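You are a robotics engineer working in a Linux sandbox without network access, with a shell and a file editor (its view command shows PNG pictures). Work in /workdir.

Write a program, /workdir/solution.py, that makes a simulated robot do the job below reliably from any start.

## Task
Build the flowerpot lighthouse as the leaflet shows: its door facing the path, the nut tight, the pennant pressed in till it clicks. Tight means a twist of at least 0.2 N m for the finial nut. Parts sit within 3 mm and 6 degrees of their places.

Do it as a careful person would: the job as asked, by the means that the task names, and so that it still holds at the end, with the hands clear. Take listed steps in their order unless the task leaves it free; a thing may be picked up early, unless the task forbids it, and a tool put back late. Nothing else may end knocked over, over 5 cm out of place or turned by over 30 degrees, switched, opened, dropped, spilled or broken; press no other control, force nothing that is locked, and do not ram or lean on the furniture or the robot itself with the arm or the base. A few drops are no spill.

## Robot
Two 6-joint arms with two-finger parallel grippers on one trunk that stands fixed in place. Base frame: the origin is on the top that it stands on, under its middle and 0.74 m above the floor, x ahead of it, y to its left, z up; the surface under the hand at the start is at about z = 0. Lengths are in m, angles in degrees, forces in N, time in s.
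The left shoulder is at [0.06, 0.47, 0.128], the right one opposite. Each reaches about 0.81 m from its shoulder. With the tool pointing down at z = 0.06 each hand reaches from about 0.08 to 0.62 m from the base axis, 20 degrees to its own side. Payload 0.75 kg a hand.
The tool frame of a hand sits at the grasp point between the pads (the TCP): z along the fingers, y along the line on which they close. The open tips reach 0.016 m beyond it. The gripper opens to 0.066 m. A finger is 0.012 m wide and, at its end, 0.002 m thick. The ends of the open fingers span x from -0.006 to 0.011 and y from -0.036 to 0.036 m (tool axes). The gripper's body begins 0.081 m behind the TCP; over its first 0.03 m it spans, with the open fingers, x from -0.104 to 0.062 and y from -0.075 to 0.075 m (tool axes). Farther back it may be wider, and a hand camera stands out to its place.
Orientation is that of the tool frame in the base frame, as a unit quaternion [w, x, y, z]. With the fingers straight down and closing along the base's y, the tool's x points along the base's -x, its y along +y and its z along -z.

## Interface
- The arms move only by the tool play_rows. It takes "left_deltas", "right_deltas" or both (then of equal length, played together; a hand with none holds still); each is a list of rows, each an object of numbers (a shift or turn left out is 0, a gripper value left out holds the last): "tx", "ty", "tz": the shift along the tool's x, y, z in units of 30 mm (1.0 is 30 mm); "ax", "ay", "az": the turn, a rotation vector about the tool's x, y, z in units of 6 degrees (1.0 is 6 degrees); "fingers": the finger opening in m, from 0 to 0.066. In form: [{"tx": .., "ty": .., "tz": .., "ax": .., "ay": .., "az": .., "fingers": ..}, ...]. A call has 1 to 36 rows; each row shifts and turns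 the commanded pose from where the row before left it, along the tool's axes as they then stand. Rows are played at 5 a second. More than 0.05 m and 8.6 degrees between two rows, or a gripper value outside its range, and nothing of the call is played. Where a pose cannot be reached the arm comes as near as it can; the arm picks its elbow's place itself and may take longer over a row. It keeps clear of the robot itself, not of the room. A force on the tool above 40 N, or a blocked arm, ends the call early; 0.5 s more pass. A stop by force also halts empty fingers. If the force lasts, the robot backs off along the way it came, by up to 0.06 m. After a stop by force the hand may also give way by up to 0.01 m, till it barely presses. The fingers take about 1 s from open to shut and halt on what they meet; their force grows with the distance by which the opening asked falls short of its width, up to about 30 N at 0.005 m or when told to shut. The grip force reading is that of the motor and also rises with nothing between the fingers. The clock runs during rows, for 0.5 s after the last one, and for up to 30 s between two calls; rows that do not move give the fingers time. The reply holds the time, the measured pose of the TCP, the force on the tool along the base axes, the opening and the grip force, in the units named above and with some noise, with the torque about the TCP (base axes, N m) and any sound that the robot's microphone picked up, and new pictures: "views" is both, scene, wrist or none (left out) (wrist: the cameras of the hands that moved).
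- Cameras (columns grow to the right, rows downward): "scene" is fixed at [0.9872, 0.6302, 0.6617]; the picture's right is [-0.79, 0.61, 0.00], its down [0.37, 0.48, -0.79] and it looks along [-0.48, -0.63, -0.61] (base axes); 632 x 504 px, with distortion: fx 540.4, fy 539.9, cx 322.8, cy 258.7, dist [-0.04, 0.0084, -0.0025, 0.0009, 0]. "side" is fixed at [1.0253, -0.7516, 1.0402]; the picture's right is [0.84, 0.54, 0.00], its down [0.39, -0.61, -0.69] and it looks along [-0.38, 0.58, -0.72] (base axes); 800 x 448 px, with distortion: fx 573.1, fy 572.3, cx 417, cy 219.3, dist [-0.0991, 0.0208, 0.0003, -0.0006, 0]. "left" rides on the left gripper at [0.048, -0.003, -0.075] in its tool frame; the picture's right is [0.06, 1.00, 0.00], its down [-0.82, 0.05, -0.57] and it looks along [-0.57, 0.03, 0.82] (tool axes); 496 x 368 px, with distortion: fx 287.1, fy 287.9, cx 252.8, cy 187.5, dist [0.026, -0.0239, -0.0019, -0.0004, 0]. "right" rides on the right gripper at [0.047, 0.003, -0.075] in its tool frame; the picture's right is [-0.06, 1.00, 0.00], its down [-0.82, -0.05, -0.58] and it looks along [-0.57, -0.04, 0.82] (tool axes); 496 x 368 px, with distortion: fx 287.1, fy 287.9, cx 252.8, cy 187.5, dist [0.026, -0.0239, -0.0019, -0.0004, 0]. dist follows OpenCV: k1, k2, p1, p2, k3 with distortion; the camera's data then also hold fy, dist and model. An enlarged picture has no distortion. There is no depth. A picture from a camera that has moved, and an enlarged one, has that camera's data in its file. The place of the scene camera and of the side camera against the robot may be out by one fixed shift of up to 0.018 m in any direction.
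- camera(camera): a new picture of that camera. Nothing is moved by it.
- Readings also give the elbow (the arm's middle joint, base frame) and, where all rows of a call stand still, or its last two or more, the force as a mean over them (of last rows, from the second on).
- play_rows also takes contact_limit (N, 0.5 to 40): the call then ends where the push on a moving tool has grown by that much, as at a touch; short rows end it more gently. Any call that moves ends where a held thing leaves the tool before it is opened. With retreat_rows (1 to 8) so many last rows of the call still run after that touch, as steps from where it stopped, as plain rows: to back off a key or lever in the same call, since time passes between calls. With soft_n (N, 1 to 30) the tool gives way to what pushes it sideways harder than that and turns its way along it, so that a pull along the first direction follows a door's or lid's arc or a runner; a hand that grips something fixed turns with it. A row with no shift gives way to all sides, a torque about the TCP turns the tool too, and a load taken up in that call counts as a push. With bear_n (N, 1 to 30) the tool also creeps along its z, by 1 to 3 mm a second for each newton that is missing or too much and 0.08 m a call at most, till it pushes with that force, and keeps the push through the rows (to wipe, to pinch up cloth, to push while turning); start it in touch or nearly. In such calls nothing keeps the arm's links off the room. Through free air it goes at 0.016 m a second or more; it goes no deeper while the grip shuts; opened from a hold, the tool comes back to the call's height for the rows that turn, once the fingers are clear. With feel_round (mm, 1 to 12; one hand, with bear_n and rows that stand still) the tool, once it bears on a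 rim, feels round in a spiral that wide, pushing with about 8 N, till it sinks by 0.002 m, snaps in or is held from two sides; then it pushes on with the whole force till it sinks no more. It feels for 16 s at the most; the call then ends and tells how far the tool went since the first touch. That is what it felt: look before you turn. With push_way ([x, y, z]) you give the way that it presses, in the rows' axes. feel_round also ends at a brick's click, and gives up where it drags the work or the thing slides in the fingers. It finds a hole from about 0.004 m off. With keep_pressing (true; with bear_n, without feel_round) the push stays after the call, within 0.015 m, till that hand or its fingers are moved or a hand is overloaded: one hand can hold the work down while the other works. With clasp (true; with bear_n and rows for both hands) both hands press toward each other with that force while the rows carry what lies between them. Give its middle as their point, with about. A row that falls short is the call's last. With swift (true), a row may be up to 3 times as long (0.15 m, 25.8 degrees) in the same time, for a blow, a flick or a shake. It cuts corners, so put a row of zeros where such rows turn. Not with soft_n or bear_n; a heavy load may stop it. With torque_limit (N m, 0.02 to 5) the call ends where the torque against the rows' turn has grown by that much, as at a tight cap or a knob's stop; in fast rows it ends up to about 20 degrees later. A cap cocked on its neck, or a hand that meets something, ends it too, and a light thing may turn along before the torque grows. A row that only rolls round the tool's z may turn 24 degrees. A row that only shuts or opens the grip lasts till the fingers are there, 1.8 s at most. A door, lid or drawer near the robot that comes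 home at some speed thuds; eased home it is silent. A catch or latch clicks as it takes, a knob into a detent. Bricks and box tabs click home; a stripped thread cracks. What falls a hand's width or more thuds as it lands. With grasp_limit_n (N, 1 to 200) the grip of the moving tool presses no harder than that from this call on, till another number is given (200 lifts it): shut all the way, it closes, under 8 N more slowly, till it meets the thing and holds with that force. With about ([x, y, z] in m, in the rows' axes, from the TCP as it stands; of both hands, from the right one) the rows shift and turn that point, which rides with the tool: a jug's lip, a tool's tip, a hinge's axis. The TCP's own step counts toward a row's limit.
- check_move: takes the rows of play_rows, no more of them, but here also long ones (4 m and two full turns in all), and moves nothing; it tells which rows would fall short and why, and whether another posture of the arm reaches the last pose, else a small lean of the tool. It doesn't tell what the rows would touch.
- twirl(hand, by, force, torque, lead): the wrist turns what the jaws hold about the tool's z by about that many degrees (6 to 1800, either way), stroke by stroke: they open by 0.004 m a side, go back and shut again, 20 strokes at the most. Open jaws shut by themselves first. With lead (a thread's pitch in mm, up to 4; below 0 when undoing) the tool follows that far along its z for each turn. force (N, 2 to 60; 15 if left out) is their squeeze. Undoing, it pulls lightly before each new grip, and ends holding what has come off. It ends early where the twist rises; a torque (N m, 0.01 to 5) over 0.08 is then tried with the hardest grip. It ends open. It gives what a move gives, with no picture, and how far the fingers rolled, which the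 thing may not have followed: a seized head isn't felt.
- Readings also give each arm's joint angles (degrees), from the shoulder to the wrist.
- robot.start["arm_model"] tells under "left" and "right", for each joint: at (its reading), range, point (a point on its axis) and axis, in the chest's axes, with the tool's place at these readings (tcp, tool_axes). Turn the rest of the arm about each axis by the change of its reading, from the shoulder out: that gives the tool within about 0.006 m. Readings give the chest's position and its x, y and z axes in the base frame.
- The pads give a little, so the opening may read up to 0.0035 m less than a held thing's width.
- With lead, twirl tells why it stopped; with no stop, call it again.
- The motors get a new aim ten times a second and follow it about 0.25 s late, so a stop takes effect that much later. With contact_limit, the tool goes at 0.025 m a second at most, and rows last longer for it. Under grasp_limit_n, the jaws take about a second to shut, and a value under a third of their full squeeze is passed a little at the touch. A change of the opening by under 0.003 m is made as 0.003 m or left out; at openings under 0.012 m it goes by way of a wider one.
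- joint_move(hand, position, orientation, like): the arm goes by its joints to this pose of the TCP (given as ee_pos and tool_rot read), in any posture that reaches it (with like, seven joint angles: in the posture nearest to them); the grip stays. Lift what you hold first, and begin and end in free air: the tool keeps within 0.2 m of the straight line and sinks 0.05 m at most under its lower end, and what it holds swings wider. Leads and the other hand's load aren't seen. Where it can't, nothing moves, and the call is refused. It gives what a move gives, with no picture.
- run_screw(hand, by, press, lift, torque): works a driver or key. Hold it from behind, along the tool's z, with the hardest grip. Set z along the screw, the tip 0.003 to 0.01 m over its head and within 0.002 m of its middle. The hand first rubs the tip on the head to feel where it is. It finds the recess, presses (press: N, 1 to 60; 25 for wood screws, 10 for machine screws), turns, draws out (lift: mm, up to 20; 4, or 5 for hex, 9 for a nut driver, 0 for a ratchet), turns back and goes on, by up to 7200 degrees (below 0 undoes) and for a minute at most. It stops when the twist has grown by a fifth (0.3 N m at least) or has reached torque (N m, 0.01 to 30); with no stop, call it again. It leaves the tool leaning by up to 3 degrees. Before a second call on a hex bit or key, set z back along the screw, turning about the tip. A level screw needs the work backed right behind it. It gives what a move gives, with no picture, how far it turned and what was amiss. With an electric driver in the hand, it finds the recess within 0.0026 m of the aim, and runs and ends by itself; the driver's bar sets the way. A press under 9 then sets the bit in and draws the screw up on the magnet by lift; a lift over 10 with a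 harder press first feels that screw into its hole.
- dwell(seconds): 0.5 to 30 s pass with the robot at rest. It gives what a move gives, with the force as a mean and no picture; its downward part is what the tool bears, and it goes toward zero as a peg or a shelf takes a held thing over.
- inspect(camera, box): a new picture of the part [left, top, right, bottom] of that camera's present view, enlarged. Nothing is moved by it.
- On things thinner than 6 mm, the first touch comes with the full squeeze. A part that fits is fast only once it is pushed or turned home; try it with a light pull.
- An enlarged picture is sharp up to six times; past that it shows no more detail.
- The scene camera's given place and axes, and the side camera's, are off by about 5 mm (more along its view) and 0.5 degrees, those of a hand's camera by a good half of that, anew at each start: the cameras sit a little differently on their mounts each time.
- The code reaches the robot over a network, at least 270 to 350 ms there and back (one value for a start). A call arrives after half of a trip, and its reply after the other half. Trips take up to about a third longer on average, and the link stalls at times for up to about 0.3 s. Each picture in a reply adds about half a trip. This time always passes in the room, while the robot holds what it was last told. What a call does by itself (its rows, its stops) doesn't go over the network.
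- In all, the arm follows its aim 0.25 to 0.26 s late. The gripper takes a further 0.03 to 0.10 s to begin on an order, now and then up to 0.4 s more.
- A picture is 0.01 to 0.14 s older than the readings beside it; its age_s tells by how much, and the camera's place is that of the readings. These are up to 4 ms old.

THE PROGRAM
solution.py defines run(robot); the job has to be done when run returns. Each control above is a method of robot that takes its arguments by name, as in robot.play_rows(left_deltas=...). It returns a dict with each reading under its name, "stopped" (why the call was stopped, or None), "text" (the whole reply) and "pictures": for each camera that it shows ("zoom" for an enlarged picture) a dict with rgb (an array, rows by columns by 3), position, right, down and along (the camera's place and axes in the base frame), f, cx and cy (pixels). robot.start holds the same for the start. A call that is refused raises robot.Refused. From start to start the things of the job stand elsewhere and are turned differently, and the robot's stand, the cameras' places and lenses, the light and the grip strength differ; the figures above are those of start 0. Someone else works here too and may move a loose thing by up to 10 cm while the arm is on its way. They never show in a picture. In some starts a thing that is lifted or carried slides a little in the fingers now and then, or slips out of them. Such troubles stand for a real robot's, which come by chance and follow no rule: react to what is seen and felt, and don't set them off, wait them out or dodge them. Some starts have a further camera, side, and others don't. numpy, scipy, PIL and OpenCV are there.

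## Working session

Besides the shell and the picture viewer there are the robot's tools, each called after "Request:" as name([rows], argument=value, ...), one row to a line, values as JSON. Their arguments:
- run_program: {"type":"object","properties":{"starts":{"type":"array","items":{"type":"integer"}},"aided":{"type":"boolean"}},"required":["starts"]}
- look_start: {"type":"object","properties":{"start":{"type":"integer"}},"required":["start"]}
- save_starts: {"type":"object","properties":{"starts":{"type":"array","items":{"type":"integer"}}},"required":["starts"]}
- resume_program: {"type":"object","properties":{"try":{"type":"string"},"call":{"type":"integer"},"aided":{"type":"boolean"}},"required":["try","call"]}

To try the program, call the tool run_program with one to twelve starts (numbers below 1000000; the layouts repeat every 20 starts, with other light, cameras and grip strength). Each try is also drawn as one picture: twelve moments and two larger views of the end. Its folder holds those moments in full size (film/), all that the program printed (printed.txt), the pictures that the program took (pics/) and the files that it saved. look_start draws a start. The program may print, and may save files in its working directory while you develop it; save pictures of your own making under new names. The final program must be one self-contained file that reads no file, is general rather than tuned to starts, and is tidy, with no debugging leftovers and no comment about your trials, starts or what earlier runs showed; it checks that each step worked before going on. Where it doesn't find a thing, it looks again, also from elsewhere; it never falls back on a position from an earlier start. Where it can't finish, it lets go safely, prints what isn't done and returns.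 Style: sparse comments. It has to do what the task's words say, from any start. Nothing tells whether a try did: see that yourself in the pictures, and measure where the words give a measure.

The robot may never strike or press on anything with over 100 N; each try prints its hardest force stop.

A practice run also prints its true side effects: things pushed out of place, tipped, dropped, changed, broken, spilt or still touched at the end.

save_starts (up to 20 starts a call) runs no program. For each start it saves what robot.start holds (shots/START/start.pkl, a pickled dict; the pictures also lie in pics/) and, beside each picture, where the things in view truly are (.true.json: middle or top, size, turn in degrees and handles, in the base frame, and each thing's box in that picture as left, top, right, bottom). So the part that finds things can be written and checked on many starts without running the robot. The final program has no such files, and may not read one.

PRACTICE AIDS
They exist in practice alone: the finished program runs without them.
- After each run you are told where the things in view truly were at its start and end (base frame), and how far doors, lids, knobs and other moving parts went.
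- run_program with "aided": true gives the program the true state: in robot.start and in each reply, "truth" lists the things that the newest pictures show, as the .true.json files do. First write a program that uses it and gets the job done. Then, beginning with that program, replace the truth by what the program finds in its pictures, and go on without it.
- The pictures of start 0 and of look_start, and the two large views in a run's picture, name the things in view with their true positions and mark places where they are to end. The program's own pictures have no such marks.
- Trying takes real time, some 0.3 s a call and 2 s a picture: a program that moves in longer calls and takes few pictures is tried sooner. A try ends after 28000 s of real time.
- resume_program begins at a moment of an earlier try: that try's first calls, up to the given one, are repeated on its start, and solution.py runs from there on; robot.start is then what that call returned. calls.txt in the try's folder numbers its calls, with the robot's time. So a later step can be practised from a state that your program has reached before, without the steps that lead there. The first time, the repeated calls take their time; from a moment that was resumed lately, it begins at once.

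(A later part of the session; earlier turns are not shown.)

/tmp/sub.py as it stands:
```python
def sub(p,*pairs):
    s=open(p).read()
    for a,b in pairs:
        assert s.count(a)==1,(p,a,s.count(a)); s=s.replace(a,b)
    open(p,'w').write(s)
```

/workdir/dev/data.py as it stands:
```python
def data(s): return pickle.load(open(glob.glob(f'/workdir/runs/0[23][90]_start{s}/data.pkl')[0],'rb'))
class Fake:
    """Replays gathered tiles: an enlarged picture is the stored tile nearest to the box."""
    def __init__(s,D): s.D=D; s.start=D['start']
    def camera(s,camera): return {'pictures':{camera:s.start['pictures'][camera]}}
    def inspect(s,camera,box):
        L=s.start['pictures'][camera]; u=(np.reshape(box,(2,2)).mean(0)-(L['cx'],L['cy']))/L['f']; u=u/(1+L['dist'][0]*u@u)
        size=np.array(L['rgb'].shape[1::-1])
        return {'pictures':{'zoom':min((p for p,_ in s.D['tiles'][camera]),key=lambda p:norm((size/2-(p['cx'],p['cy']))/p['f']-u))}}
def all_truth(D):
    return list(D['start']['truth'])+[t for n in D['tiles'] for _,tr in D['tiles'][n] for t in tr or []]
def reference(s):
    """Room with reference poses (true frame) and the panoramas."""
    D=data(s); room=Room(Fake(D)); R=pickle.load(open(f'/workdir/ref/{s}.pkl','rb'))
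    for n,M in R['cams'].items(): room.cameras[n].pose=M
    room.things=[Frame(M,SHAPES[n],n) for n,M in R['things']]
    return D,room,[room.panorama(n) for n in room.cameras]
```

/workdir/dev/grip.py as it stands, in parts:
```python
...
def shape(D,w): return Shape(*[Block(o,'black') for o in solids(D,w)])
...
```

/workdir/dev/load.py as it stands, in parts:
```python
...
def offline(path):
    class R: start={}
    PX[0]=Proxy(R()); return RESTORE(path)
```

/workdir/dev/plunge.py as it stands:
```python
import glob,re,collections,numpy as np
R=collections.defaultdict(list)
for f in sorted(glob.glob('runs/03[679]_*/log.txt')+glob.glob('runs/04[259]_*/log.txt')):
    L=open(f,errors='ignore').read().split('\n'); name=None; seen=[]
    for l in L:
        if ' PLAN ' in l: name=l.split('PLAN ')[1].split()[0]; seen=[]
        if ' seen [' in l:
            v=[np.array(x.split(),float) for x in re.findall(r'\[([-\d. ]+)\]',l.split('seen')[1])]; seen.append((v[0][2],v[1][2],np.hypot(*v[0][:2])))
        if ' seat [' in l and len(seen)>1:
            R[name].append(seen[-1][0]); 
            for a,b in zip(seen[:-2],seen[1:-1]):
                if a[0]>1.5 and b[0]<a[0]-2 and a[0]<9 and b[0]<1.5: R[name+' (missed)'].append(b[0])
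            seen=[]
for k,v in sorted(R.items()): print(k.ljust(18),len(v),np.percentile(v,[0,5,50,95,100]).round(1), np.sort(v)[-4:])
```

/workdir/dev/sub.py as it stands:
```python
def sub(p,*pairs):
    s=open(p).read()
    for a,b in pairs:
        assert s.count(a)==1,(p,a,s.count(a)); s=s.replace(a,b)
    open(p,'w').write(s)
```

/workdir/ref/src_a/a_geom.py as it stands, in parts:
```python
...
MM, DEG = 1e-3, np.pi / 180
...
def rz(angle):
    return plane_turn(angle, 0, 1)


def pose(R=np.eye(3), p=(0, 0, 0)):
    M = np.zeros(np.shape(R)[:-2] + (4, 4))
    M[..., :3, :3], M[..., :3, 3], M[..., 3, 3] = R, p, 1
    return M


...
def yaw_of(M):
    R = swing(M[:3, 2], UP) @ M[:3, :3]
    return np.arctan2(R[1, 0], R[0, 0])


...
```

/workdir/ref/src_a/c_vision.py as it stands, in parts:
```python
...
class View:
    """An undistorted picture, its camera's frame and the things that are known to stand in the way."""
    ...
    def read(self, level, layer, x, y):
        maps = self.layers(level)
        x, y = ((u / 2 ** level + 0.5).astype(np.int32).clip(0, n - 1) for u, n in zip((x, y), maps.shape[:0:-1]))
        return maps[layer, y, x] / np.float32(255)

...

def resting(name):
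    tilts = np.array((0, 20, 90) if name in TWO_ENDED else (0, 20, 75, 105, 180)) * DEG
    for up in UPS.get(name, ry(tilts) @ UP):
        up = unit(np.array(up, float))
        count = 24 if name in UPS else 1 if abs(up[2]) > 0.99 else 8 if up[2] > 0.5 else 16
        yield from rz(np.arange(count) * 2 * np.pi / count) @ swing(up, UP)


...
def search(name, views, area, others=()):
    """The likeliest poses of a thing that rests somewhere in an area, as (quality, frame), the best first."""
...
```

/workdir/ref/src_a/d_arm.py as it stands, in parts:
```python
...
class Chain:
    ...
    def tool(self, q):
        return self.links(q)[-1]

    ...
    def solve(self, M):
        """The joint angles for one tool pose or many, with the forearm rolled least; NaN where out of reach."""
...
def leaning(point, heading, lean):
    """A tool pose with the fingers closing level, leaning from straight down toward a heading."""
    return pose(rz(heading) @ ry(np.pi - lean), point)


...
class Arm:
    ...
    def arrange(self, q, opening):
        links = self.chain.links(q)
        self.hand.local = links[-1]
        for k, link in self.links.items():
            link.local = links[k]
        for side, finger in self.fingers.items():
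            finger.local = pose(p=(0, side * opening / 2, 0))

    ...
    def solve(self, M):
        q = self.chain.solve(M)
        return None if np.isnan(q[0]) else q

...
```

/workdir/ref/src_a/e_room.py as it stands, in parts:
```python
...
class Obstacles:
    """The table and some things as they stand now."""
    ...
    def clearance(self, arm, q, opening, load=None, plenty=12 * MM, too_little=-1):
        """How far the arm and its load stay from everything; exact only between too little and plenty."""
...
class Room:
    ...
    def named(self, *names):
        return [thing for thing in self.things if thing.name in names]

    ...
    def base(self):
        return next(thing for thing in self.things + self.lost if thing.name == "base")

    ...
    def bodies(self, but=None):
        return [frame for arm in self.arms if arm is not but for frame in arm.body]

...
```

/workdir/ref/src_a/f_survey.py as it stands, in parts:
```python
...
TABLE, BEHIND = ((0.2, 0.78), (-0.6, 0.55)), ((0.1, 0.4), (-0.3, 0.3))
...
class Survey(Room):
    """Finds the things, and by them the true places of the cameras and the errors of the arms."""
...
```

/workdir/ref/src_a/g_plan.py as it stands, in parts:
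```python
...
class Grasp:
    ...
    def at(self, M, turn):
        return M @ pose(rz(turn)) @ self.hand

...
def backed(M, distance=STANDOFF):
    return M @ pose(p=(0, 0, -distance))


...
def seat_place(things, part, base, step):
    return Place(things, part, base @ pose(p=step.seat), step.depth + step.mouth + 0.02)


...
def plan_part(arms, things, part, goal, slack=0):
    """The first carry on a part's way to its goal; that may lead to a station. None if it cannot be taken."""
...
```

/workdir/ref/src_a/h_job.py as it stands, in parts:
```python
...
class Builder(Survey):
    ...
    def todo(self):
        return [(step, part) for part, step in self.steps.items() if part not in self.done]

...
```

View /tmp/m.png

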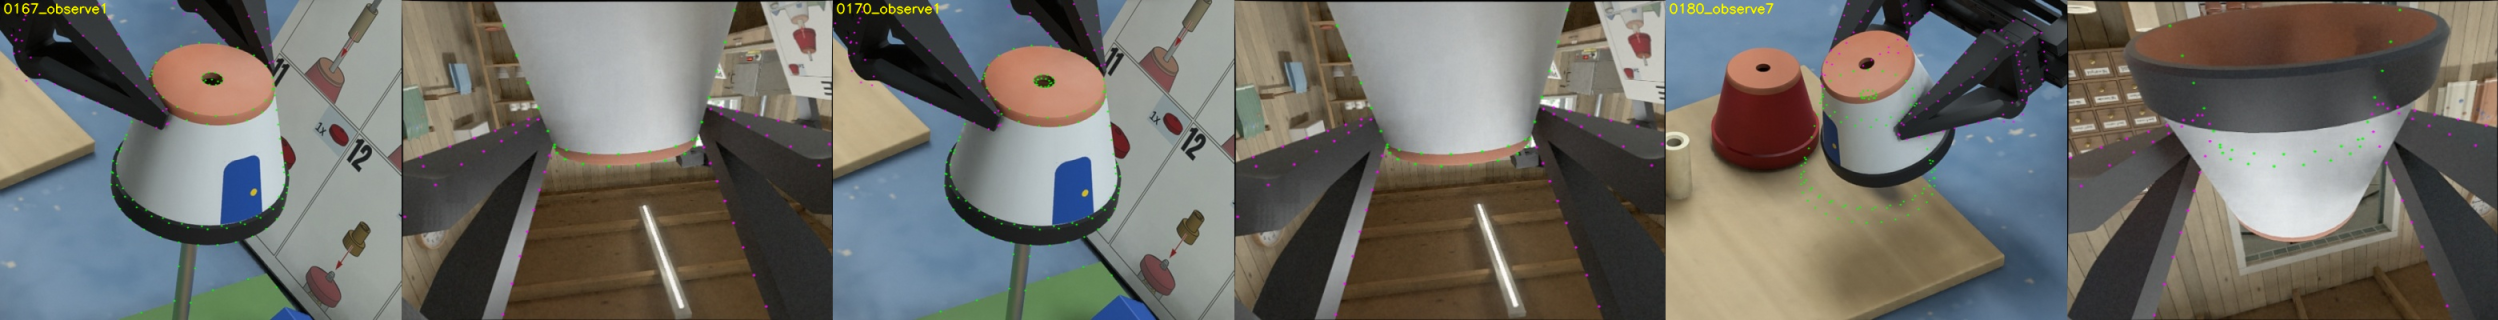

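```bash
cd /workdir && sed -i "s/seen.append((v\[0\]\[2\],v\[1\]\[2\],np.hypot(\*v\[0\]\[:2\])))/seen.append((v[0][2],0,np.hypot(*v[0][:2])))/; s/\[-\\\\d. \]+/[-+e\\\\d. ]+/" dev/plunge.py && python3 dev/plunge.py; cat dev/load.py; ls runs/049_start4011/ck_* runs/049_start4013/ck_* | head -8; grep -a "no clear way" runs/0[34]*/log.txt | grep -a TROUBLE | sed 's/\[.*TROUBLE//' | cut -c1-200 | sort | uniq -c
```

```text
import os,glob
os.environ['OMP_NUM_THREADS']=os.environ['OPENBLAS_NUM_THREADS']='1'
for _f in sorted(glob.glob('/workdir/src/*.py'))+['/workdir/dev/harness.py','/workdir/dev/tools.py']: exec(compile(open(_f).read(),_f,'exec'))
LOGF[0]=sys.stdout
def offline(path):
    class R: start={}
    PX[0]=Proxy(R()); return RESTORE(path)
runs/049_start4011/ck_0045_surveyed.pkl
runs/049_start4011/ck_0112_tree.pkl
runs/049_start4011/ck_0140_hut.pkl
runs/049_start4013/ck_0045_surveyed.pkl
runs/049_start4013/ck_0096_tree.pkl
runs/049_start4013/ck_0124_hut.pkl
runs/049_start4013/ck_0202_large.pkl
runs/049_start4013/ck_0239_spacer.pkl
      2 runs/039_start113/log.txt: no clear way for the right arm ['persist', 'r', 'recover', 'give_back', 'set_down', 'travel', 'route']
      1 runs/039_start119/log.txt: no clear way for the right arm ['persist', 'survey', 'park', 'travel', 'route']
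      5 runs/049_start4011/log.txt: no clear way for the right arm ['persist', 'mount', 'move', 'p', 'pick', 'approach', 'travel', 'route']
      1 runs/049_start4013/log.txt: no clear way for the right arm ['persist', 'mount', 'move', 'insert', 'travel', 'route']
      1 runs/049_start4019/log.txt: no clear way for the right arm ['persist', 'mount', 'move', 'insert', 'travel', 'route']
      1 runs/049_start4019/log.txt: no clear way for the right arm ['persist', 'mount', 'move', 'p', 'pick', 'approach', 'travel', 'route']
      1 runs/049_start4019/log.txt: no clear way for the right arm ['persist', 'r', 'recover', 'park', 'travel', 'route']Traceback (most recent call last):
  File "/workdir/dev/plunge.py", line 8, in <module>
    v=[np.array(x.split(),float) for x in re.findall(r'\[([-+e\d. ]+)\]',l.split('seen')[1])]; seen.append((v[0][2],0,np.hypot(*v[0][:2])))
                                                                                                            ~^^^
IndexError: list index out of range
```

```bash
cd /workdir && grep -a -h " seen \[" runs/03[679]_*/log.txt runs/04[259]_*/log.txt | grep -av "seen \[[-0-9. ]*\]" | head -3; sed -i "s/l.split('seen')\[1\])\]; /l.split('seen',1)[1])]; /; s/if ' seen \[' in l:/if re.search(r'\\\\] +seen \\\\[[-+e\\\\d. ]+\\\\]',l):/" dev/plunge.py; python3 dev/plunge.py
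cat > /tmp/r1.py <<'EOF'
exec(open('/workdir/dev/load.py').read())
B=offline('/workdir/runs/049_start4011/ck_0140_hut.pkl')
for t in B.things: print(t.name,t.middle/MM,round(yaw_of(t.pose)/DEG), (t.shape.box/MM).ravel() if t.name=='clutter' else '')
st,p=B.todo[0]
for a in B.arms: print(a.name,a.q/DEG,a.hand.pose[:3,3]/MM)
seat=seat_place(B.things,p,B.base.pose,st); P=plan_part(B.arms,B.things,p,seat); a=P.arm
print(P.cost,P.grasp.lean/DEG,P.turn/DEG)
goal=a.solve(backed(P.grasp.at(p.pose,P.turn))); print(goal/DEG,a.chain.tool(goal)[:3,3]/MM)
B.arms[0].q=B.arms[0].solve(leaning(B.arms[0].shoulder*[1,1,0]+[0.27,0,0.25],0,10*DEG)); B.arms[0].arrange(B.arms[0].q,.06)
for q in [a.q+(goal-a.q)*t for t in np.linspace(0,1,9)]:
    print([(t.name,round(Obstacles([t]).clearance(a,q,.066,None,.03)/MM)) for t in B.things if Obstacles([t]).clearance(a,q,.066,None,.03)<.028])
EOF
python3 /tmp/r1.py
```

```text
[1002 2182s] TROUBLE the base is nowhere to be seen ['persist', 'mount']
[1043 2254s] TROUBLE the base is nowhere to be seen ['persist', 'mount']
[1084 2326s] TROUBLE the base is nowhere to be seen ['persist', 'mount']
bead               53 [-15.  -13.6  -9.9  -4.6  -3.2] [-4.6 -4.5 -3.4 -3.2]
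bead (missed)      3 [-3.  -3.  -2.7 -2.3 -2.3] [-3.  -2.7 -2.3]
hut                60 [-9.1 -8.9 -8.  -1.8 -1.4] [-1.8 -1.7 -1.5 -1.4]
large              56 [-13.7 -12.4  -9.1  -4.5  -3. ] [-4.5 -4.4 -3.7 -3. ]
large (missed)     5 [-2.8 -2.6 -1.9 -1.4 -1.3] [-2.  -1.9 -1.7 -1.3]
medium             56 [-13.1 -12.3  -9.2  -5.1  -3.3] [-5.5 -3.9 -3.4 -3.3]
medium (missed)    10 [-2.7 -2.6 -2.  -0.5 -0.2] [-1.8 -0.9 -0.8 -0.2]
nut                53 [-2.8 -2.7 -2.1 -1.5 -1.1] [-1.6 -1.4 -1.3 -1.1]
pennant            50 [-10.9 -10.7  -9.4  -2.8  -2.5] [-2.9 -2.8 -2.8 -2.5]
pennant (missed)   1 [-1.5 -1.5 -1.5 -1.5 -1.5] [-1.5]
roof               53 [-15.5 -14.1 -10.7  -3.6  -3.2] [-3.6 -3.5 -3.4 -3.2]
roof (missed)      5 [-1.7 -1.7 -1.2 -1.1 -1.1] [-1.5 -1.2 -1.2 -1.1]
saucer             53 [-15.2 -14.1 -10.6  -4.3  -3.6] [-4.5 -4.  -3.9 -3.6]
saucer (missed)    13 [-2.4 -2.3 -2.  -0.5 -0.4] [-1.8 -1.5 -0.6 -0.4]
small              54 [-14.1 -12.2  -9.4  -3.5  -3.2] [-3.5 -3.4 -3.3 -3.2]
small (missed)     7 [-2.7 -2.6 -2.3 -0.6 -0.1] [-2.3 -1.9 -1.6 -0.1]
spacer             109 [-16.7 -14.  -10.2  -4.8  -3.1] [-3.8 -3.6 -3.2 -3.1]
spacer (missed)    4 [-2.  -1.9 -0.8  0.2  0.2] [-2.  -1.6  0.1  0.2]
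tree               63 [-12.  -10.8  -8.5  -1.9  -1.6] [-1.9 -1.7 -1.6 -1.6]
tree (missed)      5 [-0.7 -0.7 -0.6  0.3  0.3] [-0.6 -0.6  0.1  0.3]
tube               55 [-15.  -13.7 -10.3  -7.3  -6.8] [-7.3 -7.2 -6.8 -6.8]
base [ 389.02 -102.22  115.76] 80 
board [492.3  169.83   3.54] -90 
board [ 477.1  -389.11    3.69] -90 
leaflet [ 175.74 -165.65  132.37] -99 
rack [462.35 254.94  15.3 ] 180 
large [ 419.46 -315.4    39.12] 0 
medium [ 477.52 -474.35   35.05] 3 
small [ 606.85 -328.38   31.05] 0 
saucer [367.93 151.21  14.84] 0 
roof [574.56 284.31  17.19] -2 
hut [413.75 -34.05  42.58] 80 
tree [ 393.7  -174.1    42.12] 60 
bead [377.73 244.46  18.97] -136 
nut [424.5  303.58  15.44] -86 
spacer [ 590.6  -480.66   27.02] -180 
spacer [ 522.96 -376.91   26.99] -2 
tube [416.42  35.88  19.88] 131 
clutter [235.   40.   17.5] 0 [200.  10.   0. 270.  70.  35.]
pennant [471.16  49.35   8.76] -80 
left [  37.16   36.78   84.28   71.8    52.09 -108.6 ] [421.38  15.04  78.42]
right [  0.77 -20.51 107.16  -0.82  84.38  -0.5 ] [ 329.34 -468.37  249.78]
1.6857978127619848 66.0 40.0
[  1.61  -3.79 153.3  -55.19 -43.44  25.99] [ 378.24 -349.41   89.63]
[]
[]
[]
[]
[]
[]
[('leaflet', 23)]
[('leaflet', 25), ('large', 23)]
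[('large', 28)]
```

View /workdir/runs/049_start4011/dbg/0009_survey0.jpg

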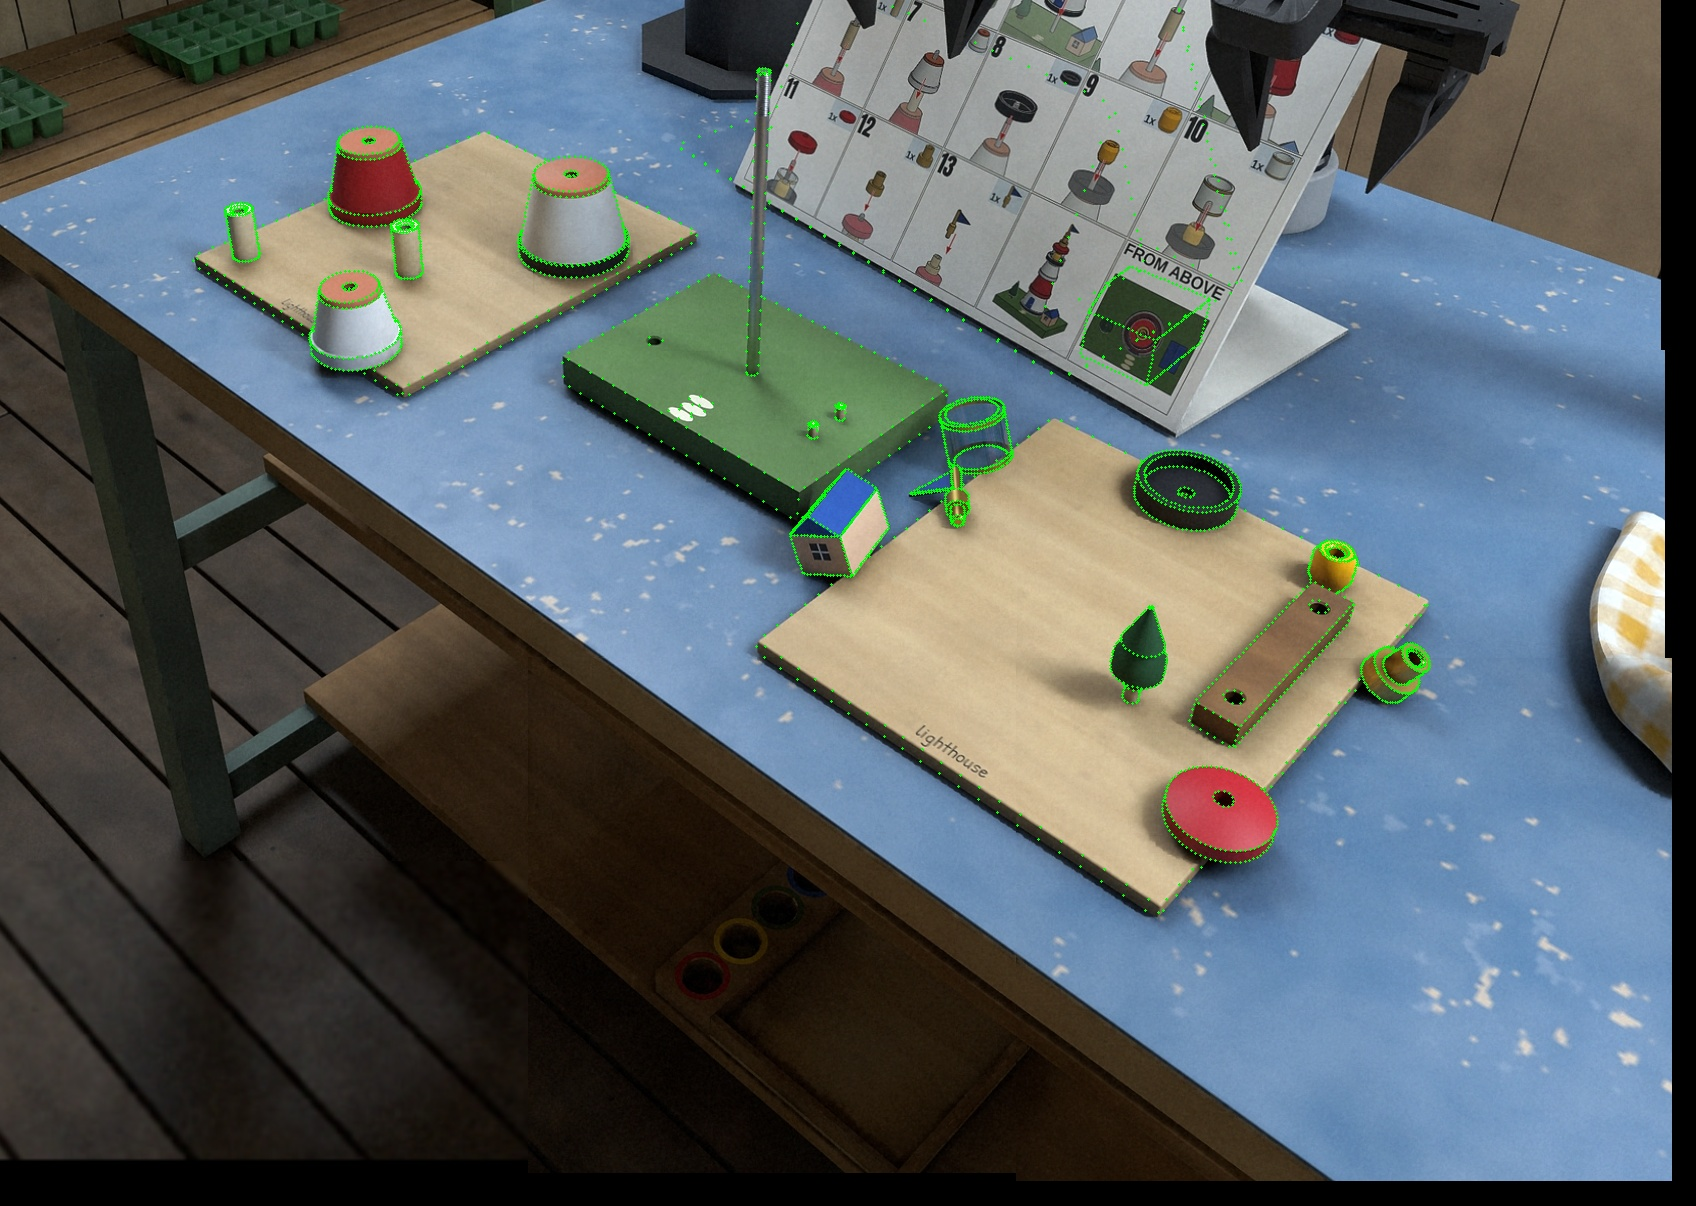

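```bash
cd /workdir && cat > /tmp/r2.py <<'EOF'
exec(open('/workdir/dev/load.py').read())
import json
def true_leaf(s):
    for f in sorted(glob.glob(f'/workdir/shots/{s%20}/pics/*.true.json')):
        T=json.load(open(f)); T=T if isinstance(T,list) else T.get('things',T)
        for t in T:
            if t['name']=='leaflet' and abs(t['centre'][1])<.5: return np.array(t['centre']),t['yaw']
for r in ('042','045','049','039'):
    out=[]
    for f in sorted(glob.glob(f'/workdir/runs/{r}_*/ck_*surveyed.pkl')):
        s=int(f.split('start')[1].split('/')[0]); B=offline(f); L=B.named('leaflet')[0]; t=true_leaf(s)
        out.append('%d:%s'%(s%20,'?' if t is None else '%d,%d,%d'%(*((L.middle-t[0])/MM)[:2],(yaw_of(L.pose)/DEG-t[1]+90)%180-90)))
    print(r,*out)
EOF
python3 /tmp/r2.py; cat dev/tsurvey.py dev/replay.py dev/mock.py | head -90
```

```text
042 0:0,0,0 1:-3,-1,0 2:-9,3,0 3:1,3,0 4:-2,0,0 5:-2,-1,0 6:-1,0,0 7:1,-1,0 8:-4,1,0 9:-5,-1,0
045 10:3,7,0 11:-19,3,0 12:? 13:-3,0,0 14:-3,-2,0 15:-6,8,0 16:5,2,0 17:-2,-2,0 18:-6,7,0 19:-10,-6,0
049 10:-137,-212,-53 11:-20,-78,-2 12:? 13:-8,-5,0 14:-9,-3,0 15:-8,-8,0 16:-9,0,0 17:-7,-7,1 18:2,2,0 19:-2,2,0
039 0:2,-6,0 3:-6,0,0 5:10,1,0 9:-4,3,0 12:? 13:-11,-4,0 15:4,3,0 16:-92,29,-67 17:-3,-2,0 19:0,-1,0
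exec(open('/workdir/dev/load.py').read()); exec(open('/workdir/dev/data.py').read())
verbose='-v' in sys.argv
if not verbose: say=lambda *a:None
def LOG(room,tag,arm,views,things,score,d): TXT.append('%s%.2f'%(tag[0],score)); say(tag,score,d/spread(1,1))
def errors(room,D):
    T=true_things(all_truth(D)); b=[r for r in T if r.name=='base'][0]; M=b.pose@inv(room.base.pose); txt=''
    for t in room.things:
        c=[(norm(carry(M,t.middle)-r.middle)/MM,abs(min(tilt_of(t.pose)/DEG,180-tilt_of(t.pose)/DEG)-min(r.t['tilt'],180-r.t['tilt']))) for r in T if r.name==t.name and t.name in PARTS]
        d,a=min(c,default=(0,0))
        if d>(6 if '-1' in sys.argv else 2) or a>5: txt+=' %s[%.0fmm %.0fd]'%(t.name,d,a)
    return txt
for s in [int(a) for a in sys.argv[1:] if a[0]!='-']:
    D=data(s); robot=Fake(D)
    if '-1' in sys.argv: robot.start['pictures'].pop('side')
    robot=robot; room=Survey(robot); t0=time.process_time(); TXT=[]; queue={a.name:[w for w in D['wrist'] if w['arm']==a.name] for a in room.arms}; now={}
    def put(arm,w):
        now[arm.name]=w; k=room.arms.index(arm); arm.q,arm.opening=w['q'][k],w['opening'][k]; arm.arrange(arm.q,arm.opening)
    def travel(arm,q,*a):
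        arm.chain=Chain(arm.sign,arm.errors); Q=queue[arm.name]
        while Q[0]['opening'][room.arms.index(arm)]<0.05: Q.pop(0)
        put(arm,Q.pop(0))
    def grip(arm,op):
        if op<WIDE and queue[arm.name][0]['opening'][room.arms.index(arm)]<0.05: put(arm,queue[arm.name].pop(0))
    room.travel=travel; room.park=lambda a:None; Arm.grip=grip; cam=robot.camera
    robot.camera=lambda camera:{'pictures':{camera:now[camera]['picture']}} if camera in now else cam(camera)
    def SURVEYED(room,views):
        TXT.append(errors(room,D)+' |')
        if len(views)<3: cv2.imwrite(f'/tmp/sv{s}.png',np.hstack([cv2.resize(o:=overlay(v,room.things),(int(o.shape[1]*900/o.shape[0]),900),interpolation=cv2.INTER_AREA) for v in views]))
    try: room.survey()
    except Exception as e: TXT.append(repr(e))
    res=[np.abs([gap(a.chain.tool(q)@a.camera.local,seen)/spread(1,1) for q,seen,_ in a.sightings] or [[0]*6]).max(0) for a in room.arms]
    print(s,'%.0fs'%(time.process_time()-t0),*TXT,'lost',[t.name for t in room.lost],'clutter',[(t.shape.box[:,:2]*100).round().ravel().tolist() for t in room.named('clutter')],'res',[(round(r[:3].max(),1),round(r[3:].max(),2)) for r in res],flush=True)
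    if '-w' in sys.argv: pickle.dump(dict(cams={n:c.pose for n,c in room.cameras.items()},things=[(t.name,t.pose if t.name!='clutter' else t.shape.solids[0].corners) for t in room.things],errors=[a.errors for a in room.arms]),open(f'/workdir/ref/found{s}.pkl','wb'))
exec(open('/workdir/dev/load.py').read())
from PIL import Image
def replay(run,ck):
    """Restores a checkpoint and serves the run's later pictures in order."""
    B=offline(glob.glob(f'/workdir/runs/{run}/ck_{ck:04d}*')[0]); calls=[l.split()[-1] for l in open(f'/workdir/runs/{run}/calls.txt') if l[0].isdigit()]
    pics=sorted([f for f in glob.glob(f'/workdir/runs/{run}/pics/*.png') if not os.path.basename(f).startswith('000')],key=lambda f:int(os.path.basename(f).split('_')[0]))
    n=sum(c in('inspect','camera') for c in calls[:ck]); it=iter(pics[n:])
    def pic(**k):
        f=next(it); d=json.load(open(f[:-3]+'json')); d['rgb']=np.array(Image.open(f).convert('RGB')); return {'pictures':{f.split('_')[-1][:-4]:d},'text':''}
    PX[0].r.inspect=PX[0].r.camera=pic; PX[0].r.Refused=RuntimeError
    os.makedirs('/tmp/rep',exist_ok=True); os.chdir('/tmp/rep'); return B
def picture(run,call):
    calls=[l.split()[-1] for l in open(f'/workdir/runs/{run}/calls.txt') if l[0].isdigit()]
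    pics=sorted([f for f in glob.glob(f'/workdir/runs/{run}/pics/*.png') if not os.path.basename(f).startswith('000')],key=lambda f:int(os.path.basename(f).split('_')[0]))
    f=pics[sum(c in('inspect','camera') for c in calls[:call])-1]; d=json.load(open(f[:-3]+'json')); d['rgb']=np.array(Image.open(f).convert('RGB')); return d
__name__='x'; exec(open('/workdir/dev/dry.py').read())
os.makedirs('/tmp/mock',exist_ok=True); os.chdir('/tmp/mock')
class Mock:
    class Refused(Exception): pass
    def __init__(s,start): s.start=start; s.rep=dict(start,text=""); s.B=None; s.cmd={}; s.m={}; s.t=0
    def out(s,arm,q):
        s.cmd[arm.name]=q; m=s.m.get(arm.name,q)+SAG*arm.nominal.weight(q)-arm.push@arm.nominal.jacobian(q)[:3]/STIFFNESS
        s.rep.update({arm.name+'_joint angles':np.insert(m/DEG,2,0),arm.name+'_ee_pos':arm.nominal.tool(m)[:3,3],arm.name+'_ft_force':-arm.push,'stopped':None,'clock':s.t,'heard':'snap' if arm.push[2]<-14 else ''}); return dict(s.rep)
    def play_rows(s,**k):
        arm=s.B.arms['right_deltas' in k]; q=s.cmd.get(arm.name,arm.aim); M=arm.nominal.tool(q); rows=k[arm.name+'_deltas']; s.t+=0.9+0.2*len(rows)
        for r in rows:
            d=np.array([r[x] for x in('tx','ty','tz','ax','ay','az')])
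            if norm(d[:3])>0.05/0.03 or norm(d[3:])>8.6/6: raise s.Refused(str(d))
            M=M@pose(rot(d[3:]*6*DEG),d[:3]*0.03); q=arm.nominal.refine(M,q,4); s.m[arm.name]=np.clip(s.m.get(arm.name,q),q-SLACK,q+SLACK)
            if 'fingers' in r:
                f=r['fingers']; tip=carry(arm.hand.pose,np.array([[0.0034,0,0.012]]))
                if f==0 and (near:=[t for t in s.B.named('base',*PARTS) if t.distance(tip)[0]<0.006 or t is s.B.todo[0][1] and norm(t.middle-tip)<0.035]):
                    g=s.B.plan.grasp; f=0.0232 if g.name=='nut' else g.span(s.B.plan.turn)
                s.rep[arm.name+'_opening']=f
        nut=s.B.named('nut')[0]
        if nut.parent is s.B.base and 0.02<s.rep[arm.name+'_opening']<0.027 and len(rows)>5 and 'nut'==s.B.todo[0][1].name:
            if s.B.offset(nut)[2]>0: nut.local=shifted(nut.local,-UP*0.0003)
            else: s.rep[arm.name+'_opening']+=0.0007
        return s.out(arm,q)
    def joint_move(s,hand,position,orientation,like):
        arm=s.B.arms[hand=='right']; return s.out(arm,arm.nominal.refine(pose(Rotation.from_quat(np.roll(orientation,-1)).as_matrix(),position),np.delete(like,2)*DEG,6))
def mock_observe(self,arm,point,loose,radius=0):
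    p=arm.held
    if p and p.name=="nut" and norm(self.offset(p)[:2])<0.003 and self.offset(p)[2]<0.0067: p.pose=shifted(p.pose,UP*(0.0067-self.offset(p)[2]))
    return [type('V',(),{'frozen':lambda s:s})()]
Builder.observe=mock_observe; Builder.review=lambda *a:None; Builder.watch=lambda *a:[]
calls=[0]
def find_door(pot,views,others): calls[0]+=1; return calls[0]!=3
JOINTS=CHECK=lambda *a:None
for s in map(int,sys.argv[1:]):
    M=Mock(pickle.load(open(f'/workdir/shots/{s}/start.pkl','rb'))); PX[0]=Proxy(M); B=M.B=Builder(PX[0]); calls[0]=0
    def survey(): 
        B.things=layout(s).things
        for a in B.arms: B.park(a)
    B.survey=survey; LOGF[0]=open(f'log{s}.txt','w'); t0=time.process_time()
    try: B.build()
    except Exception: print(traceback.format_exc()[-700:])
```

```bash
cd /workdir && cat > /tmp/r3.py <<'EOF'
exec(open('/workdir/dev/load.py').read())
import json
def true_leaf(s):
    for f in sorted(glob.glob(f'/workdir/shots/{s}/pics/*.true.json')):
        T=json.load(open(f)); T=T if isinstance(T,list) else T.get('things',T)
        for t in T:
            if t['name']=='leaflet' and abs(t['centre'][1])<.5: return np.array(t['centre']),t['yaw']
for s in sorted(int(d) for d in os.listdir('/workdir/shots'))[int(sys.argv[1])::2]:
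    class R: start=pickle.load(open(f'/workdir/shots/{s}/start.pkl','rb'))
    t=true_leaf(s)
    if t is None: continue
    room=Survey(R); v=View(R.start['pictures']['scene'],room.cameras['scene'],room.bodies()); t0=time.process_time()
    F=search('leaflet',[v],BEHIND,[])
    print(s,'%.1fs'%(time.process_time()-t0),*['%.2f(%d,%d,%d)'%(q,*((L.middle-t[0])/MM)[:2],(yaw_of(L.pose)/DEG-t[1])%360-180) for q,L in F[:3]],flush=True)
EOF
(timeout 500 python3 /tmp/r3.py 0 > /tmp/a0 2>&1 &  timeout 500 python3 /tmp/r3.py 1 > /tmp/a1 2>&1; wait); sort -n /tmp/a0 /tmp/a1
```

```text
0 1.7s 0.45(-25,-37,0) 0.40(-155,75,90) 0.39(-109,-96,112)
1 1.6s 0.59(8,4,-179) 0.51(-86,-54,0) 0.50(-85,-17,-1)
2 1.7s 0.56(3,6,179) 0.55(3,6,179) 0.45(-135,-28,-107)
3 1.6s 0.58(9,1,179) 0.58(9,1,179) 0.55(9,1,0)
4 1.5s 0.62(0,-9,-179) 0.62(0,-9,-179) 0.54(1,-9,0)
5 1.3s 0.63(-7,-12,-178) 0.62(-7,-12,-178) 0.62(-7,-11,-178)
6 1.6s 0.63(-33,-16,179) 0.63(-33,-16,179) 0.44(-154,-192,104)
7 1.6s 0.54(-15,16,179) 0.46(-15,16,0) 0.45(-120,-104,-90)
8 1.8s 0.58(-11,0,-179) 0.51(-124,112,90) 0.51(-124,112,90)
9 1.5s 0.52(-17,-56,0) 0.50(-124,113,90) 0.42(-33,-96,-21)
10 1.5s 0.62(-15,-2,179) 0.45(-116,122,90) 0.45(-116,122,90)
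11 1.7s 0.59(-24,4,-179) 0.59(-24,4,-179) 0.39(-64,37,-21)
13 1.2s 0.67(5,-5,-179) 0.67(6,-5,-179) 0.66(5,-5,-179)
14 1.4s 0.64(5,-7,-179) 0.50(-155,-49,118) 0.47(8,-81,0)
15 1.6s 0.52(-31,-102,0) 0.49(-29,-54,0) 0.44(-71,-98,-18)
16 1.7s 0.62(-15,-2,-179) 0.53(-14,-3,0) 0.47(-9,38,0)
17 1.7s 0.56(-13,6,-179) 0.56(-13,6,-179) 0.37(-70,40,14)
18 1.6s 0.48(-10,155,0) 0.47(-9,93,0) 0.41(-118,-102,-89)
19 1.8s 0.57(-10,-8,179) 0.46(-125,-89,89) 0.46(-126,-160,0)
20 0.0s
41 1.6s 0.60(-19,9,-179) 0.59(-19,10,-179) 0.44(-118,-38,-107)
62 1.5s 0.66(-17,8,179) 0.50(-160,-9,-110) 0.50(-141,-16,-110)
83 1.4s 0.62(-40,30,-178) 0.57(-59,27,-174) 0.56(-58,27,-174)
104 1.8s 0.56(-16,2,-179) 0.43(-110,49,108) 0.42(-127,118,91)
125 1.7s 0.59(-15,-2,-179) 0.57(-15,-2,0) 0.50(-132,23,0)
137 1.2s 0.63(-4,-22,-179) 0.52(-4,-22,0) 0.52(-4,-22,0)
146 1.6s 0.58(-1,-12,179) 0.58(-2,-13,179) 0.44(0,-13,0)
167 1.6s 0.54(-17,13,0) 0.40(-104,224,-121) 0.40(-94,48,-17)
188 1.8s 0.53(-3,0,0) 0.50(-134,-13,117) 0.48(-3,-73,0)
209 1.7s 0.38(-103,44,-36) 0.38(-49,77,-17) 0.36(-105,94,-31)
1230 1.5s 0.60(-6,8,179) 0.47(-120,286,-123) 0.44(-110,99,0)
2251 1.8s 0.61(-10,0,-179) 0.61(-10,0,-179) 0.42(-106,121,-171)
2468 1.9s 0.60(-7,9,-179) 0.54(-5,9,0) 0.53(-5,9,0)
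4293 1.5s 0.62(-13,3,179) 0.56(-12,3,0) 0.49(-124,5,0)
5314 1.7s 0.56(-17,3,179) 0.51(-17,3,0) 0.45(-110,27,-8)
6335 1.9s 0.57(-19,2,-179) 0.55(-19,1,0) 0.36(-63,-10,15)
7356 1.7s 0.58(-20,9,-179) 0.58(-20,9,-179) 0.51(-19,9,0)
8377 1.4s 0.60(-16,-11,-179) 0.59(-15,-10,-179) 0.55(-8,-13,-176)
9398 1.7s 0.47(-113,39,-120) 0.41(-157,82,-125) 0.40(3,107,0)
10419 1.3s 0.63(-7,-3,-179) 0.62(-7,-3,179) 0.50(-5,-3,0)
31415 1.8s 0.62(-9,9,179) 0.50(-9,7,0) 0.39(11,3,177)
55502 1.6s 0.57(-24,-18,179) 0.56(-24,-18,178) 0.56(-25,-18,178)
77773 1.8s 0.61(-27,6,-179) 0.55(-26,7,0) 0.49(-46,7,-178)
123444 1.7s 0.54(-13,14,0) 0.42(-63,82,-7) 0.41(-98,111,-31)
250006 1.3s 0.64(-9,-14,179) 0.63(-9,-14,179) 0.48(-7,-13,0)
333331 1.6s 0.57(-16,-4,-179) 0.42(-77,16,118) 0.39(-127,-85,77)
480019 1.8s 0.57(-6,-11,-179) 0.47(-185,-281,-22) 0.47(-7,-82,0)
600010 1.8s 0.53(-12,-13,-179) 0.47(-140,-134,89) 0.47(-13,-12,0)
900020 1.9s 0.60(-8,11,179) 0.55(-7,11,0) 0.46(-16,73,0)
900021 1.6s 0.67(-13,-7,179) 0.41(-132,96,90) 0.41(-101,-78,-26)
900024 1.7s 0.63(-19,10,-179) 0.62(-19,10,-179) 0.53(-18,9,0)
900025 1.3s 0.64(-1,1,-179) 0.64(0,1,-179) 0.40(-119,-185,-29)
900026 1.4s 0.67(-23,-5,179) 0.66(-23,-5,179) 0.66(-23,-6,179)
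900027 1.8s 0.41(-118,-126,-89) 0.41(-118,-126,-89) 0.33(-98,39,-126)
900028 1.9s 0.47(-132,95,90) 0.43(-94,-113,-16) 0.42(-138,-22,116)
900029 1.9s 0.59(-12,17,-179) 0.57(-12,17,0) 0.57(-12,17,0)
900030 1.8s 0.51(-8,-2,0) 0.50(-140,-23,120) 0.42(-109,122,89)
900031 1.6s 0.66(-5,1,-179) 0.55(-7,-15,-179) 0.55(-3,1,0)
900032 1.7s 0.59(9,-5,179) 0.59(9,-5,179) 0.48(-124,-77,125)
900033 1.7s 0.57(-9,-8,0) 0.56(-9,-8,-179) 0.56(-9,-8,179)
900034 1.5s 0.57(-13,-9,179) 0.57(-13,-9,179) 0.53(-10,-8,0)
900035 2.0s 0.61(-9,5,-179) 0.59(-8,5,0) 0.43(-27,59,6)
900036 1.8s 0.48(-9,106,0) 0.43(-14,59,-179) 0.40(-95,305,-172)
900037 1.7s 0.60(-9,-7,-179) 0.54(-8,-8,0) 0.45(-133,3,-2)
900038 1.9s 0.58(-28,-17,-179) 0.45(-132,-112,116) 0.44(-144,93,90)
900039 1.5s 0.64(-22,8,-179) 0.64(-22,8,-179) 0.51(-21,8,0)
999999 1.4s 0.63(-7,-10,179) 0.63(-7,-10,179) 0.63(-7,-10,179)
```

```bash
cd /workdir && cat > /tmp/ed.py <<'EOF'
exec(open('/workdir/dev/sub.py').read())
sub('/workdir/src/c_vision.py',('''def resting(name):
    tilts =''','''def resting(name):
    if name == "leaflet":  # it faces the work
        yield from rz(np.arange(-125, -54, 7) * DEG)
        return
    tilts ='''))
EOF
python3 /tmp/ed.py
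sed -i "s/v=View(R.start\['pictures'\]\['scene'\],room.cameras\['scene'\],room.bodies())/V=[View(R.start['pictures'][n],room.cameras[n],room.bodies()) for n in room.cameras]/; s/    F=search('leaflet',\[v\],BEHIND,\[\])/    F=search('leaflet',V[:1],BEHIND,[])[:1]+search('leaflet',V,BEHIND,[])[:1]/" /tmp/r3.py
(timeout 550 python3 /tmp/r3.py 0 > /tmp/a0 2>&1 &  timeout 550 python3 /tmp/r3.py 1 > /tmp/a1 2>&1; wait); sort -n /tmp/a0 /tmp/a1 | sed 's/,-\?1[78][0-9])/)/g' | awk '{printf "%s %s %s | ", $1,$3,$4; if (NR%3==0) print ""}'
```

```text
0 0.49(-27,-20,0) 0.39(-20,-18,3) | 1 0.50(-85,-17,-1) 0.41(-15,15,0) | 2 0.50(4,6,0) 0.38(4,6,0) | 
3 0.55(9,1,0) 0.44(-5,-2,2) | 4 0.53(1,-9,0) 0.43(-7,-9,0) | 5 0.50(-8,-8,0) 0.43(-4,-2,0) | 
6 0.55(-32,-15,0) 0.52(-30,6,0) | 7 0.46(-15,16,0) 0.45(-14,16,0) | 8 0.51(-10,0,0) 0.52(-10,0,0) | 
9 0.52(-17,-55,0) 0.52(-14,-2,0) | 10 0.45(-27,-106,0) 0.55(-14,-1,0) | 11 0.51(-24,3,0) 0.44(-25,4,0) | 
13 0.51(5,-4,0) 0.48(-3,0,0) | 14 0.50(5,-7,0) 0.43(-13,2,0) | 15 0.52(-31,-102,0) 0.44(-27,-7,1) | 
16 0.52(-14,-3,0) 0.49(-12,8,0) | 17 0.47(-9,7,1) 0.42(-9,7,1) | 18 0.52(-7,14,0) 0.42(-7,13,0) | 
19 0.47(-124,-82,0) 0.51(-9,9,0) | 20   | 41 0.55(-18,10,0) 0.46(-18,9,0) | 
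62 0.54(-17,8,0) 0.45(-14,9,1) | 83 0.50(-38,30,1) 0.42(-37,29,0) | 104 0.40(-72,-56,18) 0.51(-14,2,0) | 
125 0.58(-15,-2,0) 0.48(-1,-1,0) | 137 0.52(-4,-22,0) 0.45(-15,-23,0) | 146 0.44(0,-13,0) 0.40(-15,10,1) | 
167 0.42(-134,69,-3) 0.46(-18,-9,0) | 188 0.53(-3,0,0) 0.49(-4,0,0) | 209 0.40(-98,101,-30) 0.51(-14,5,0) | 
1230 0.51(-5,8,0) 0.41(-5,8,0) | 2251 0.54(-10,0,0) 0.52(-6,0,0) | 2468 0.54(-5,9,0) 0.41(-14,8,0) | 
4293 0.55(-12,3,0) 0.55(-12,1,0) | 5314 0.51(-17,3,0) 0.43(-18,3,0) | 6335 0.55(-19,1,0) 0.53(-10,0,0) | 
7356 0.51(-19,9,0) 0.46(-19,9,0) | 8377 0.54(-15,-10,1) 0.51(-15,-1,0) | 9398 0.51(6,6,0) 0.37(-6,-14,2) | 
10419 0.50(-5,-3,0) 0.51(-4,1,0) | 31415 0.50(-9,7,0) 0.47(-11,7,0) | 55502 0.50(-21,-18,0) 0.48(-20,-17,0) | 
77773 0.56(-26,7,0) 0.48(-26,7,0) | 123444 0.41(-128,148,-1) 0.42(-14,-8,0) | 250006 0.48(-7,-13,0) 0.41(-25,11,-1) | 
333331 0.46(-24,-82,0) 0.45(-26,16,0) | 480019 0.54(-6,-11,0) 0.45(-11,6,0) | 600010 0.46(-12,-12,0) 0.45(-10,9,0) | 
900020 0.55(-7,11,0) 0.44(-8,11,0) | 900021 0.41(-101,-78,-26) 0.46(-15,-6,0) | 900024 0.53(-18,9,0) 0.39(-12,-47,4) | 
900025 0.48(-107,-80,0) 0.46(0,1,0) | 900026 0.52(-20,-4,0) 0.50(-21,1,0) | 900027 0.46(-12,-5,0) 0.46(-12,-5,0) | 
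900028 0.54(-19,-17,0) 0.47(-19,13,0) | 900029 0.57(-12,17,0) 0.49(-14,-13,0) | 900030 0.51(-8,-2,0) 0.46(-9,3,0) | 
900031 0.55(-3,1,0) 0.35(-5,-2,0) | 900032 0.47(10,-4,0) 0.43(-13,-3,0) | 900033 0.56(-9,-8,0) 0.55(-9,-8,0) | 
900034 0.53(-10,-8,0) 0.48(-10,1,0) | 900035 0.59(-9,6,0) 0.53(-9,5,0) | 900036 0.49(-9,102,0) 0.43(-19,13,1) | 
900037 0.54(-9,-8,0) 0.51(-7,-8,0) | 900038 0.51(-28,-16,0) 0.43(-28,-16,0) | 900039 0.51(-21,7,0) 0.42(-21,-13,0) | 
999999 0.48(-5,-9,0) 0.44(-15,6,0) | 
```

```bash
cd /workdir && sed -i 's/rz(np.arange(-125, -54, 7) \* DEG)/rz(np.arange(55, 126, 7) * DEG)/' src/c_vision.py && cat > /tmp/r2b.py <<'EOF'
exec(open('/workdir/dev/load.py').read())
for r in ('042','045','049'):
    print(r,[round(yaw_of(offline(f).named('leaflet')[0].pose)/DEG) for f in sorted(glob.glob(f'/workdir/runs/{r}_*/ck_*surveyed.pkl'))])
EOF
python3 /tmp/r2b.py
(timeout 550 python3 /tmp/r3.py 0 > /tmp/a0 2>&1 &  timeout 550 python3 /tmp/r3.py 1 > /tmp/a1 2>&1; wait); sort -n /tmp/a0 /tmp/a1 | sed 's/,-\?1[78][0-9])/)/g' | awk '{printf "%s %s %s | ", $1,$3,$4; if (NR%4==0) print ""}'
```

```text
042 [-82, 94, 91, -84, 88, 86, 86, -86, 90, 88]
045 [83, 84, 89, 89, 92, 88, 83, 95, 91, 89]
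049 [31, -99, 87, -91, 92, 89, 83, 95, 91, 89]
0 0.54(-28,-22) 0.43(-24,-21) | 1 0.60(8,4) 0.50(9,3) | 2 0.56(3,6) 0.46(-12,-2) | 3 0.58(9,1) 0.52(-10,-3) | 
4 0.62(0,-9) 0.48(-3,-8) | 5 0.63(-7,-11) 0.58(-3,-1) | 6 0.63(-33,-16) 0.57(-31,-15) | 7 0.54(-15,16) 0.50(-14,16) | 
8 0.57(-11,0) 0.55(-10,0) | 9 0.60(-15,-3) 0.54(-14,-3) | 10 0.63(-15,-2) 0.66(-13,-1) | 11 0.59(-24,4) 0.53(-8,1) | 
13 0.67(5,-5) 0.58(6,-2) | 14 0.65(5,-7) 0.49(6,-7) | 15 0.57(-28,-7) 0.49(-14,16) | 16 0.62(-15,-2) 0.55(-12,9) | 
17 0.57(-13,6) 0.52(-14,6) | 18 0.58(-7,14) 0.50(-10,-7) | 19 0.57(-10,-8) 0.53(-10,-8) | 20   | 
41 0.60(-19,9) 0.54(-18,9) | 62 0.66(-17,8) 0.54(-14,8) | 83 0.62(-40,29) 0.47(-18,-9) | 104 0.57(-16,2) 0.58(-15,2) | 
125 0.59(-15,-1) 0.54(-3,-2) | 137 0.63(-4,-22) 0.50(-18,7) | 146 0.58(-1,-12) 0.47(-1,9) | 167 0.62(-17,13) 0.54(-18,13) | 
188 0.60(-4,0) 0.56(-7,0) | 209 0.62(-16,6) 0.56(-16,-8) | 1230 0.60(-6,8) 0.53(-9,8) | 2251 0.62(-10,0) 0.62(-7,0) | 
2468 0.61(-7,9) 0.49(-9,-12) | 4293 0.62(-13,3) 0.59(-13,0) | 5314 0.56(-17,3) 0.50(-25,-25) | 6335 0.57(-19,2) 0.59(-12,0) | 
7356 0.59(-20,9) 0.56(-4,6) | 8377 0.60(-16,-11) 0.56(-16,-1) | 9398 0.61(5,6) 0.44(-15,-15) | 10419 0.63(-6,-3) 0.54(-6,-3) | 
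31415 0.61(-9,9) 0.54(-11,8) | 55502 0.56(-28,-19) 0.62(-21,-17) | 77773 0.61(-27,6) 0.49(-4,-1) | 123444 0.61(-14,14) 0.52(-13,14) | 
250006 0.64(-10,-14) 0.51(-7,9) | 333331 0.58(-19,-4) 0.51(-20,15) | 480019 0.57(-6,-11) 0.54(-12,5) | 600010 0.55(-12,-12) 0.53(-10,9) | 
900020 0.60(-8,11) 0.51(-14,11) | 900021 0.67(-13,-7) 0.57(-17,7) | 900024 0.62(-19,10) 0.50(-20,10) | 900025 0.65(0,1) 0.61(-1,1) | 
900026 0.66(-23,-5) 0.58(-22,2) | 900027 0.52(-14,-4) 0.53(-12,-5) | 900028 0.58(-19,-16) 0.54(-19,14) | 900029 0.59(-12,17) 0.54(-16,-12) | 
900030 0.60(-9,-2) 0.53(-12,4) | 900031 0.66(-4,1) 0.34(-17,-97) | 900032 0.60(9,-5) 0.51(9,-4) | 900033 0.56(-10,-8) 0.62(-15,-9) | 
900034 0.56(-13,-9) 0.53(-11,1) | 900035 0.61(-9,5) 0.56(-10,6) | 900036 0.56(-20,12) 0.45(-10,-5) | 900037 0.60(-9,-7) 0.53(-9,-7) | 
900038 0.58(-28,-16) 0.48(-29,-17) | 900039 0.64(-22,8) 0.54(-10,6) | 999999 0.63(-7,-10) 0.53(-11,6) | 
```

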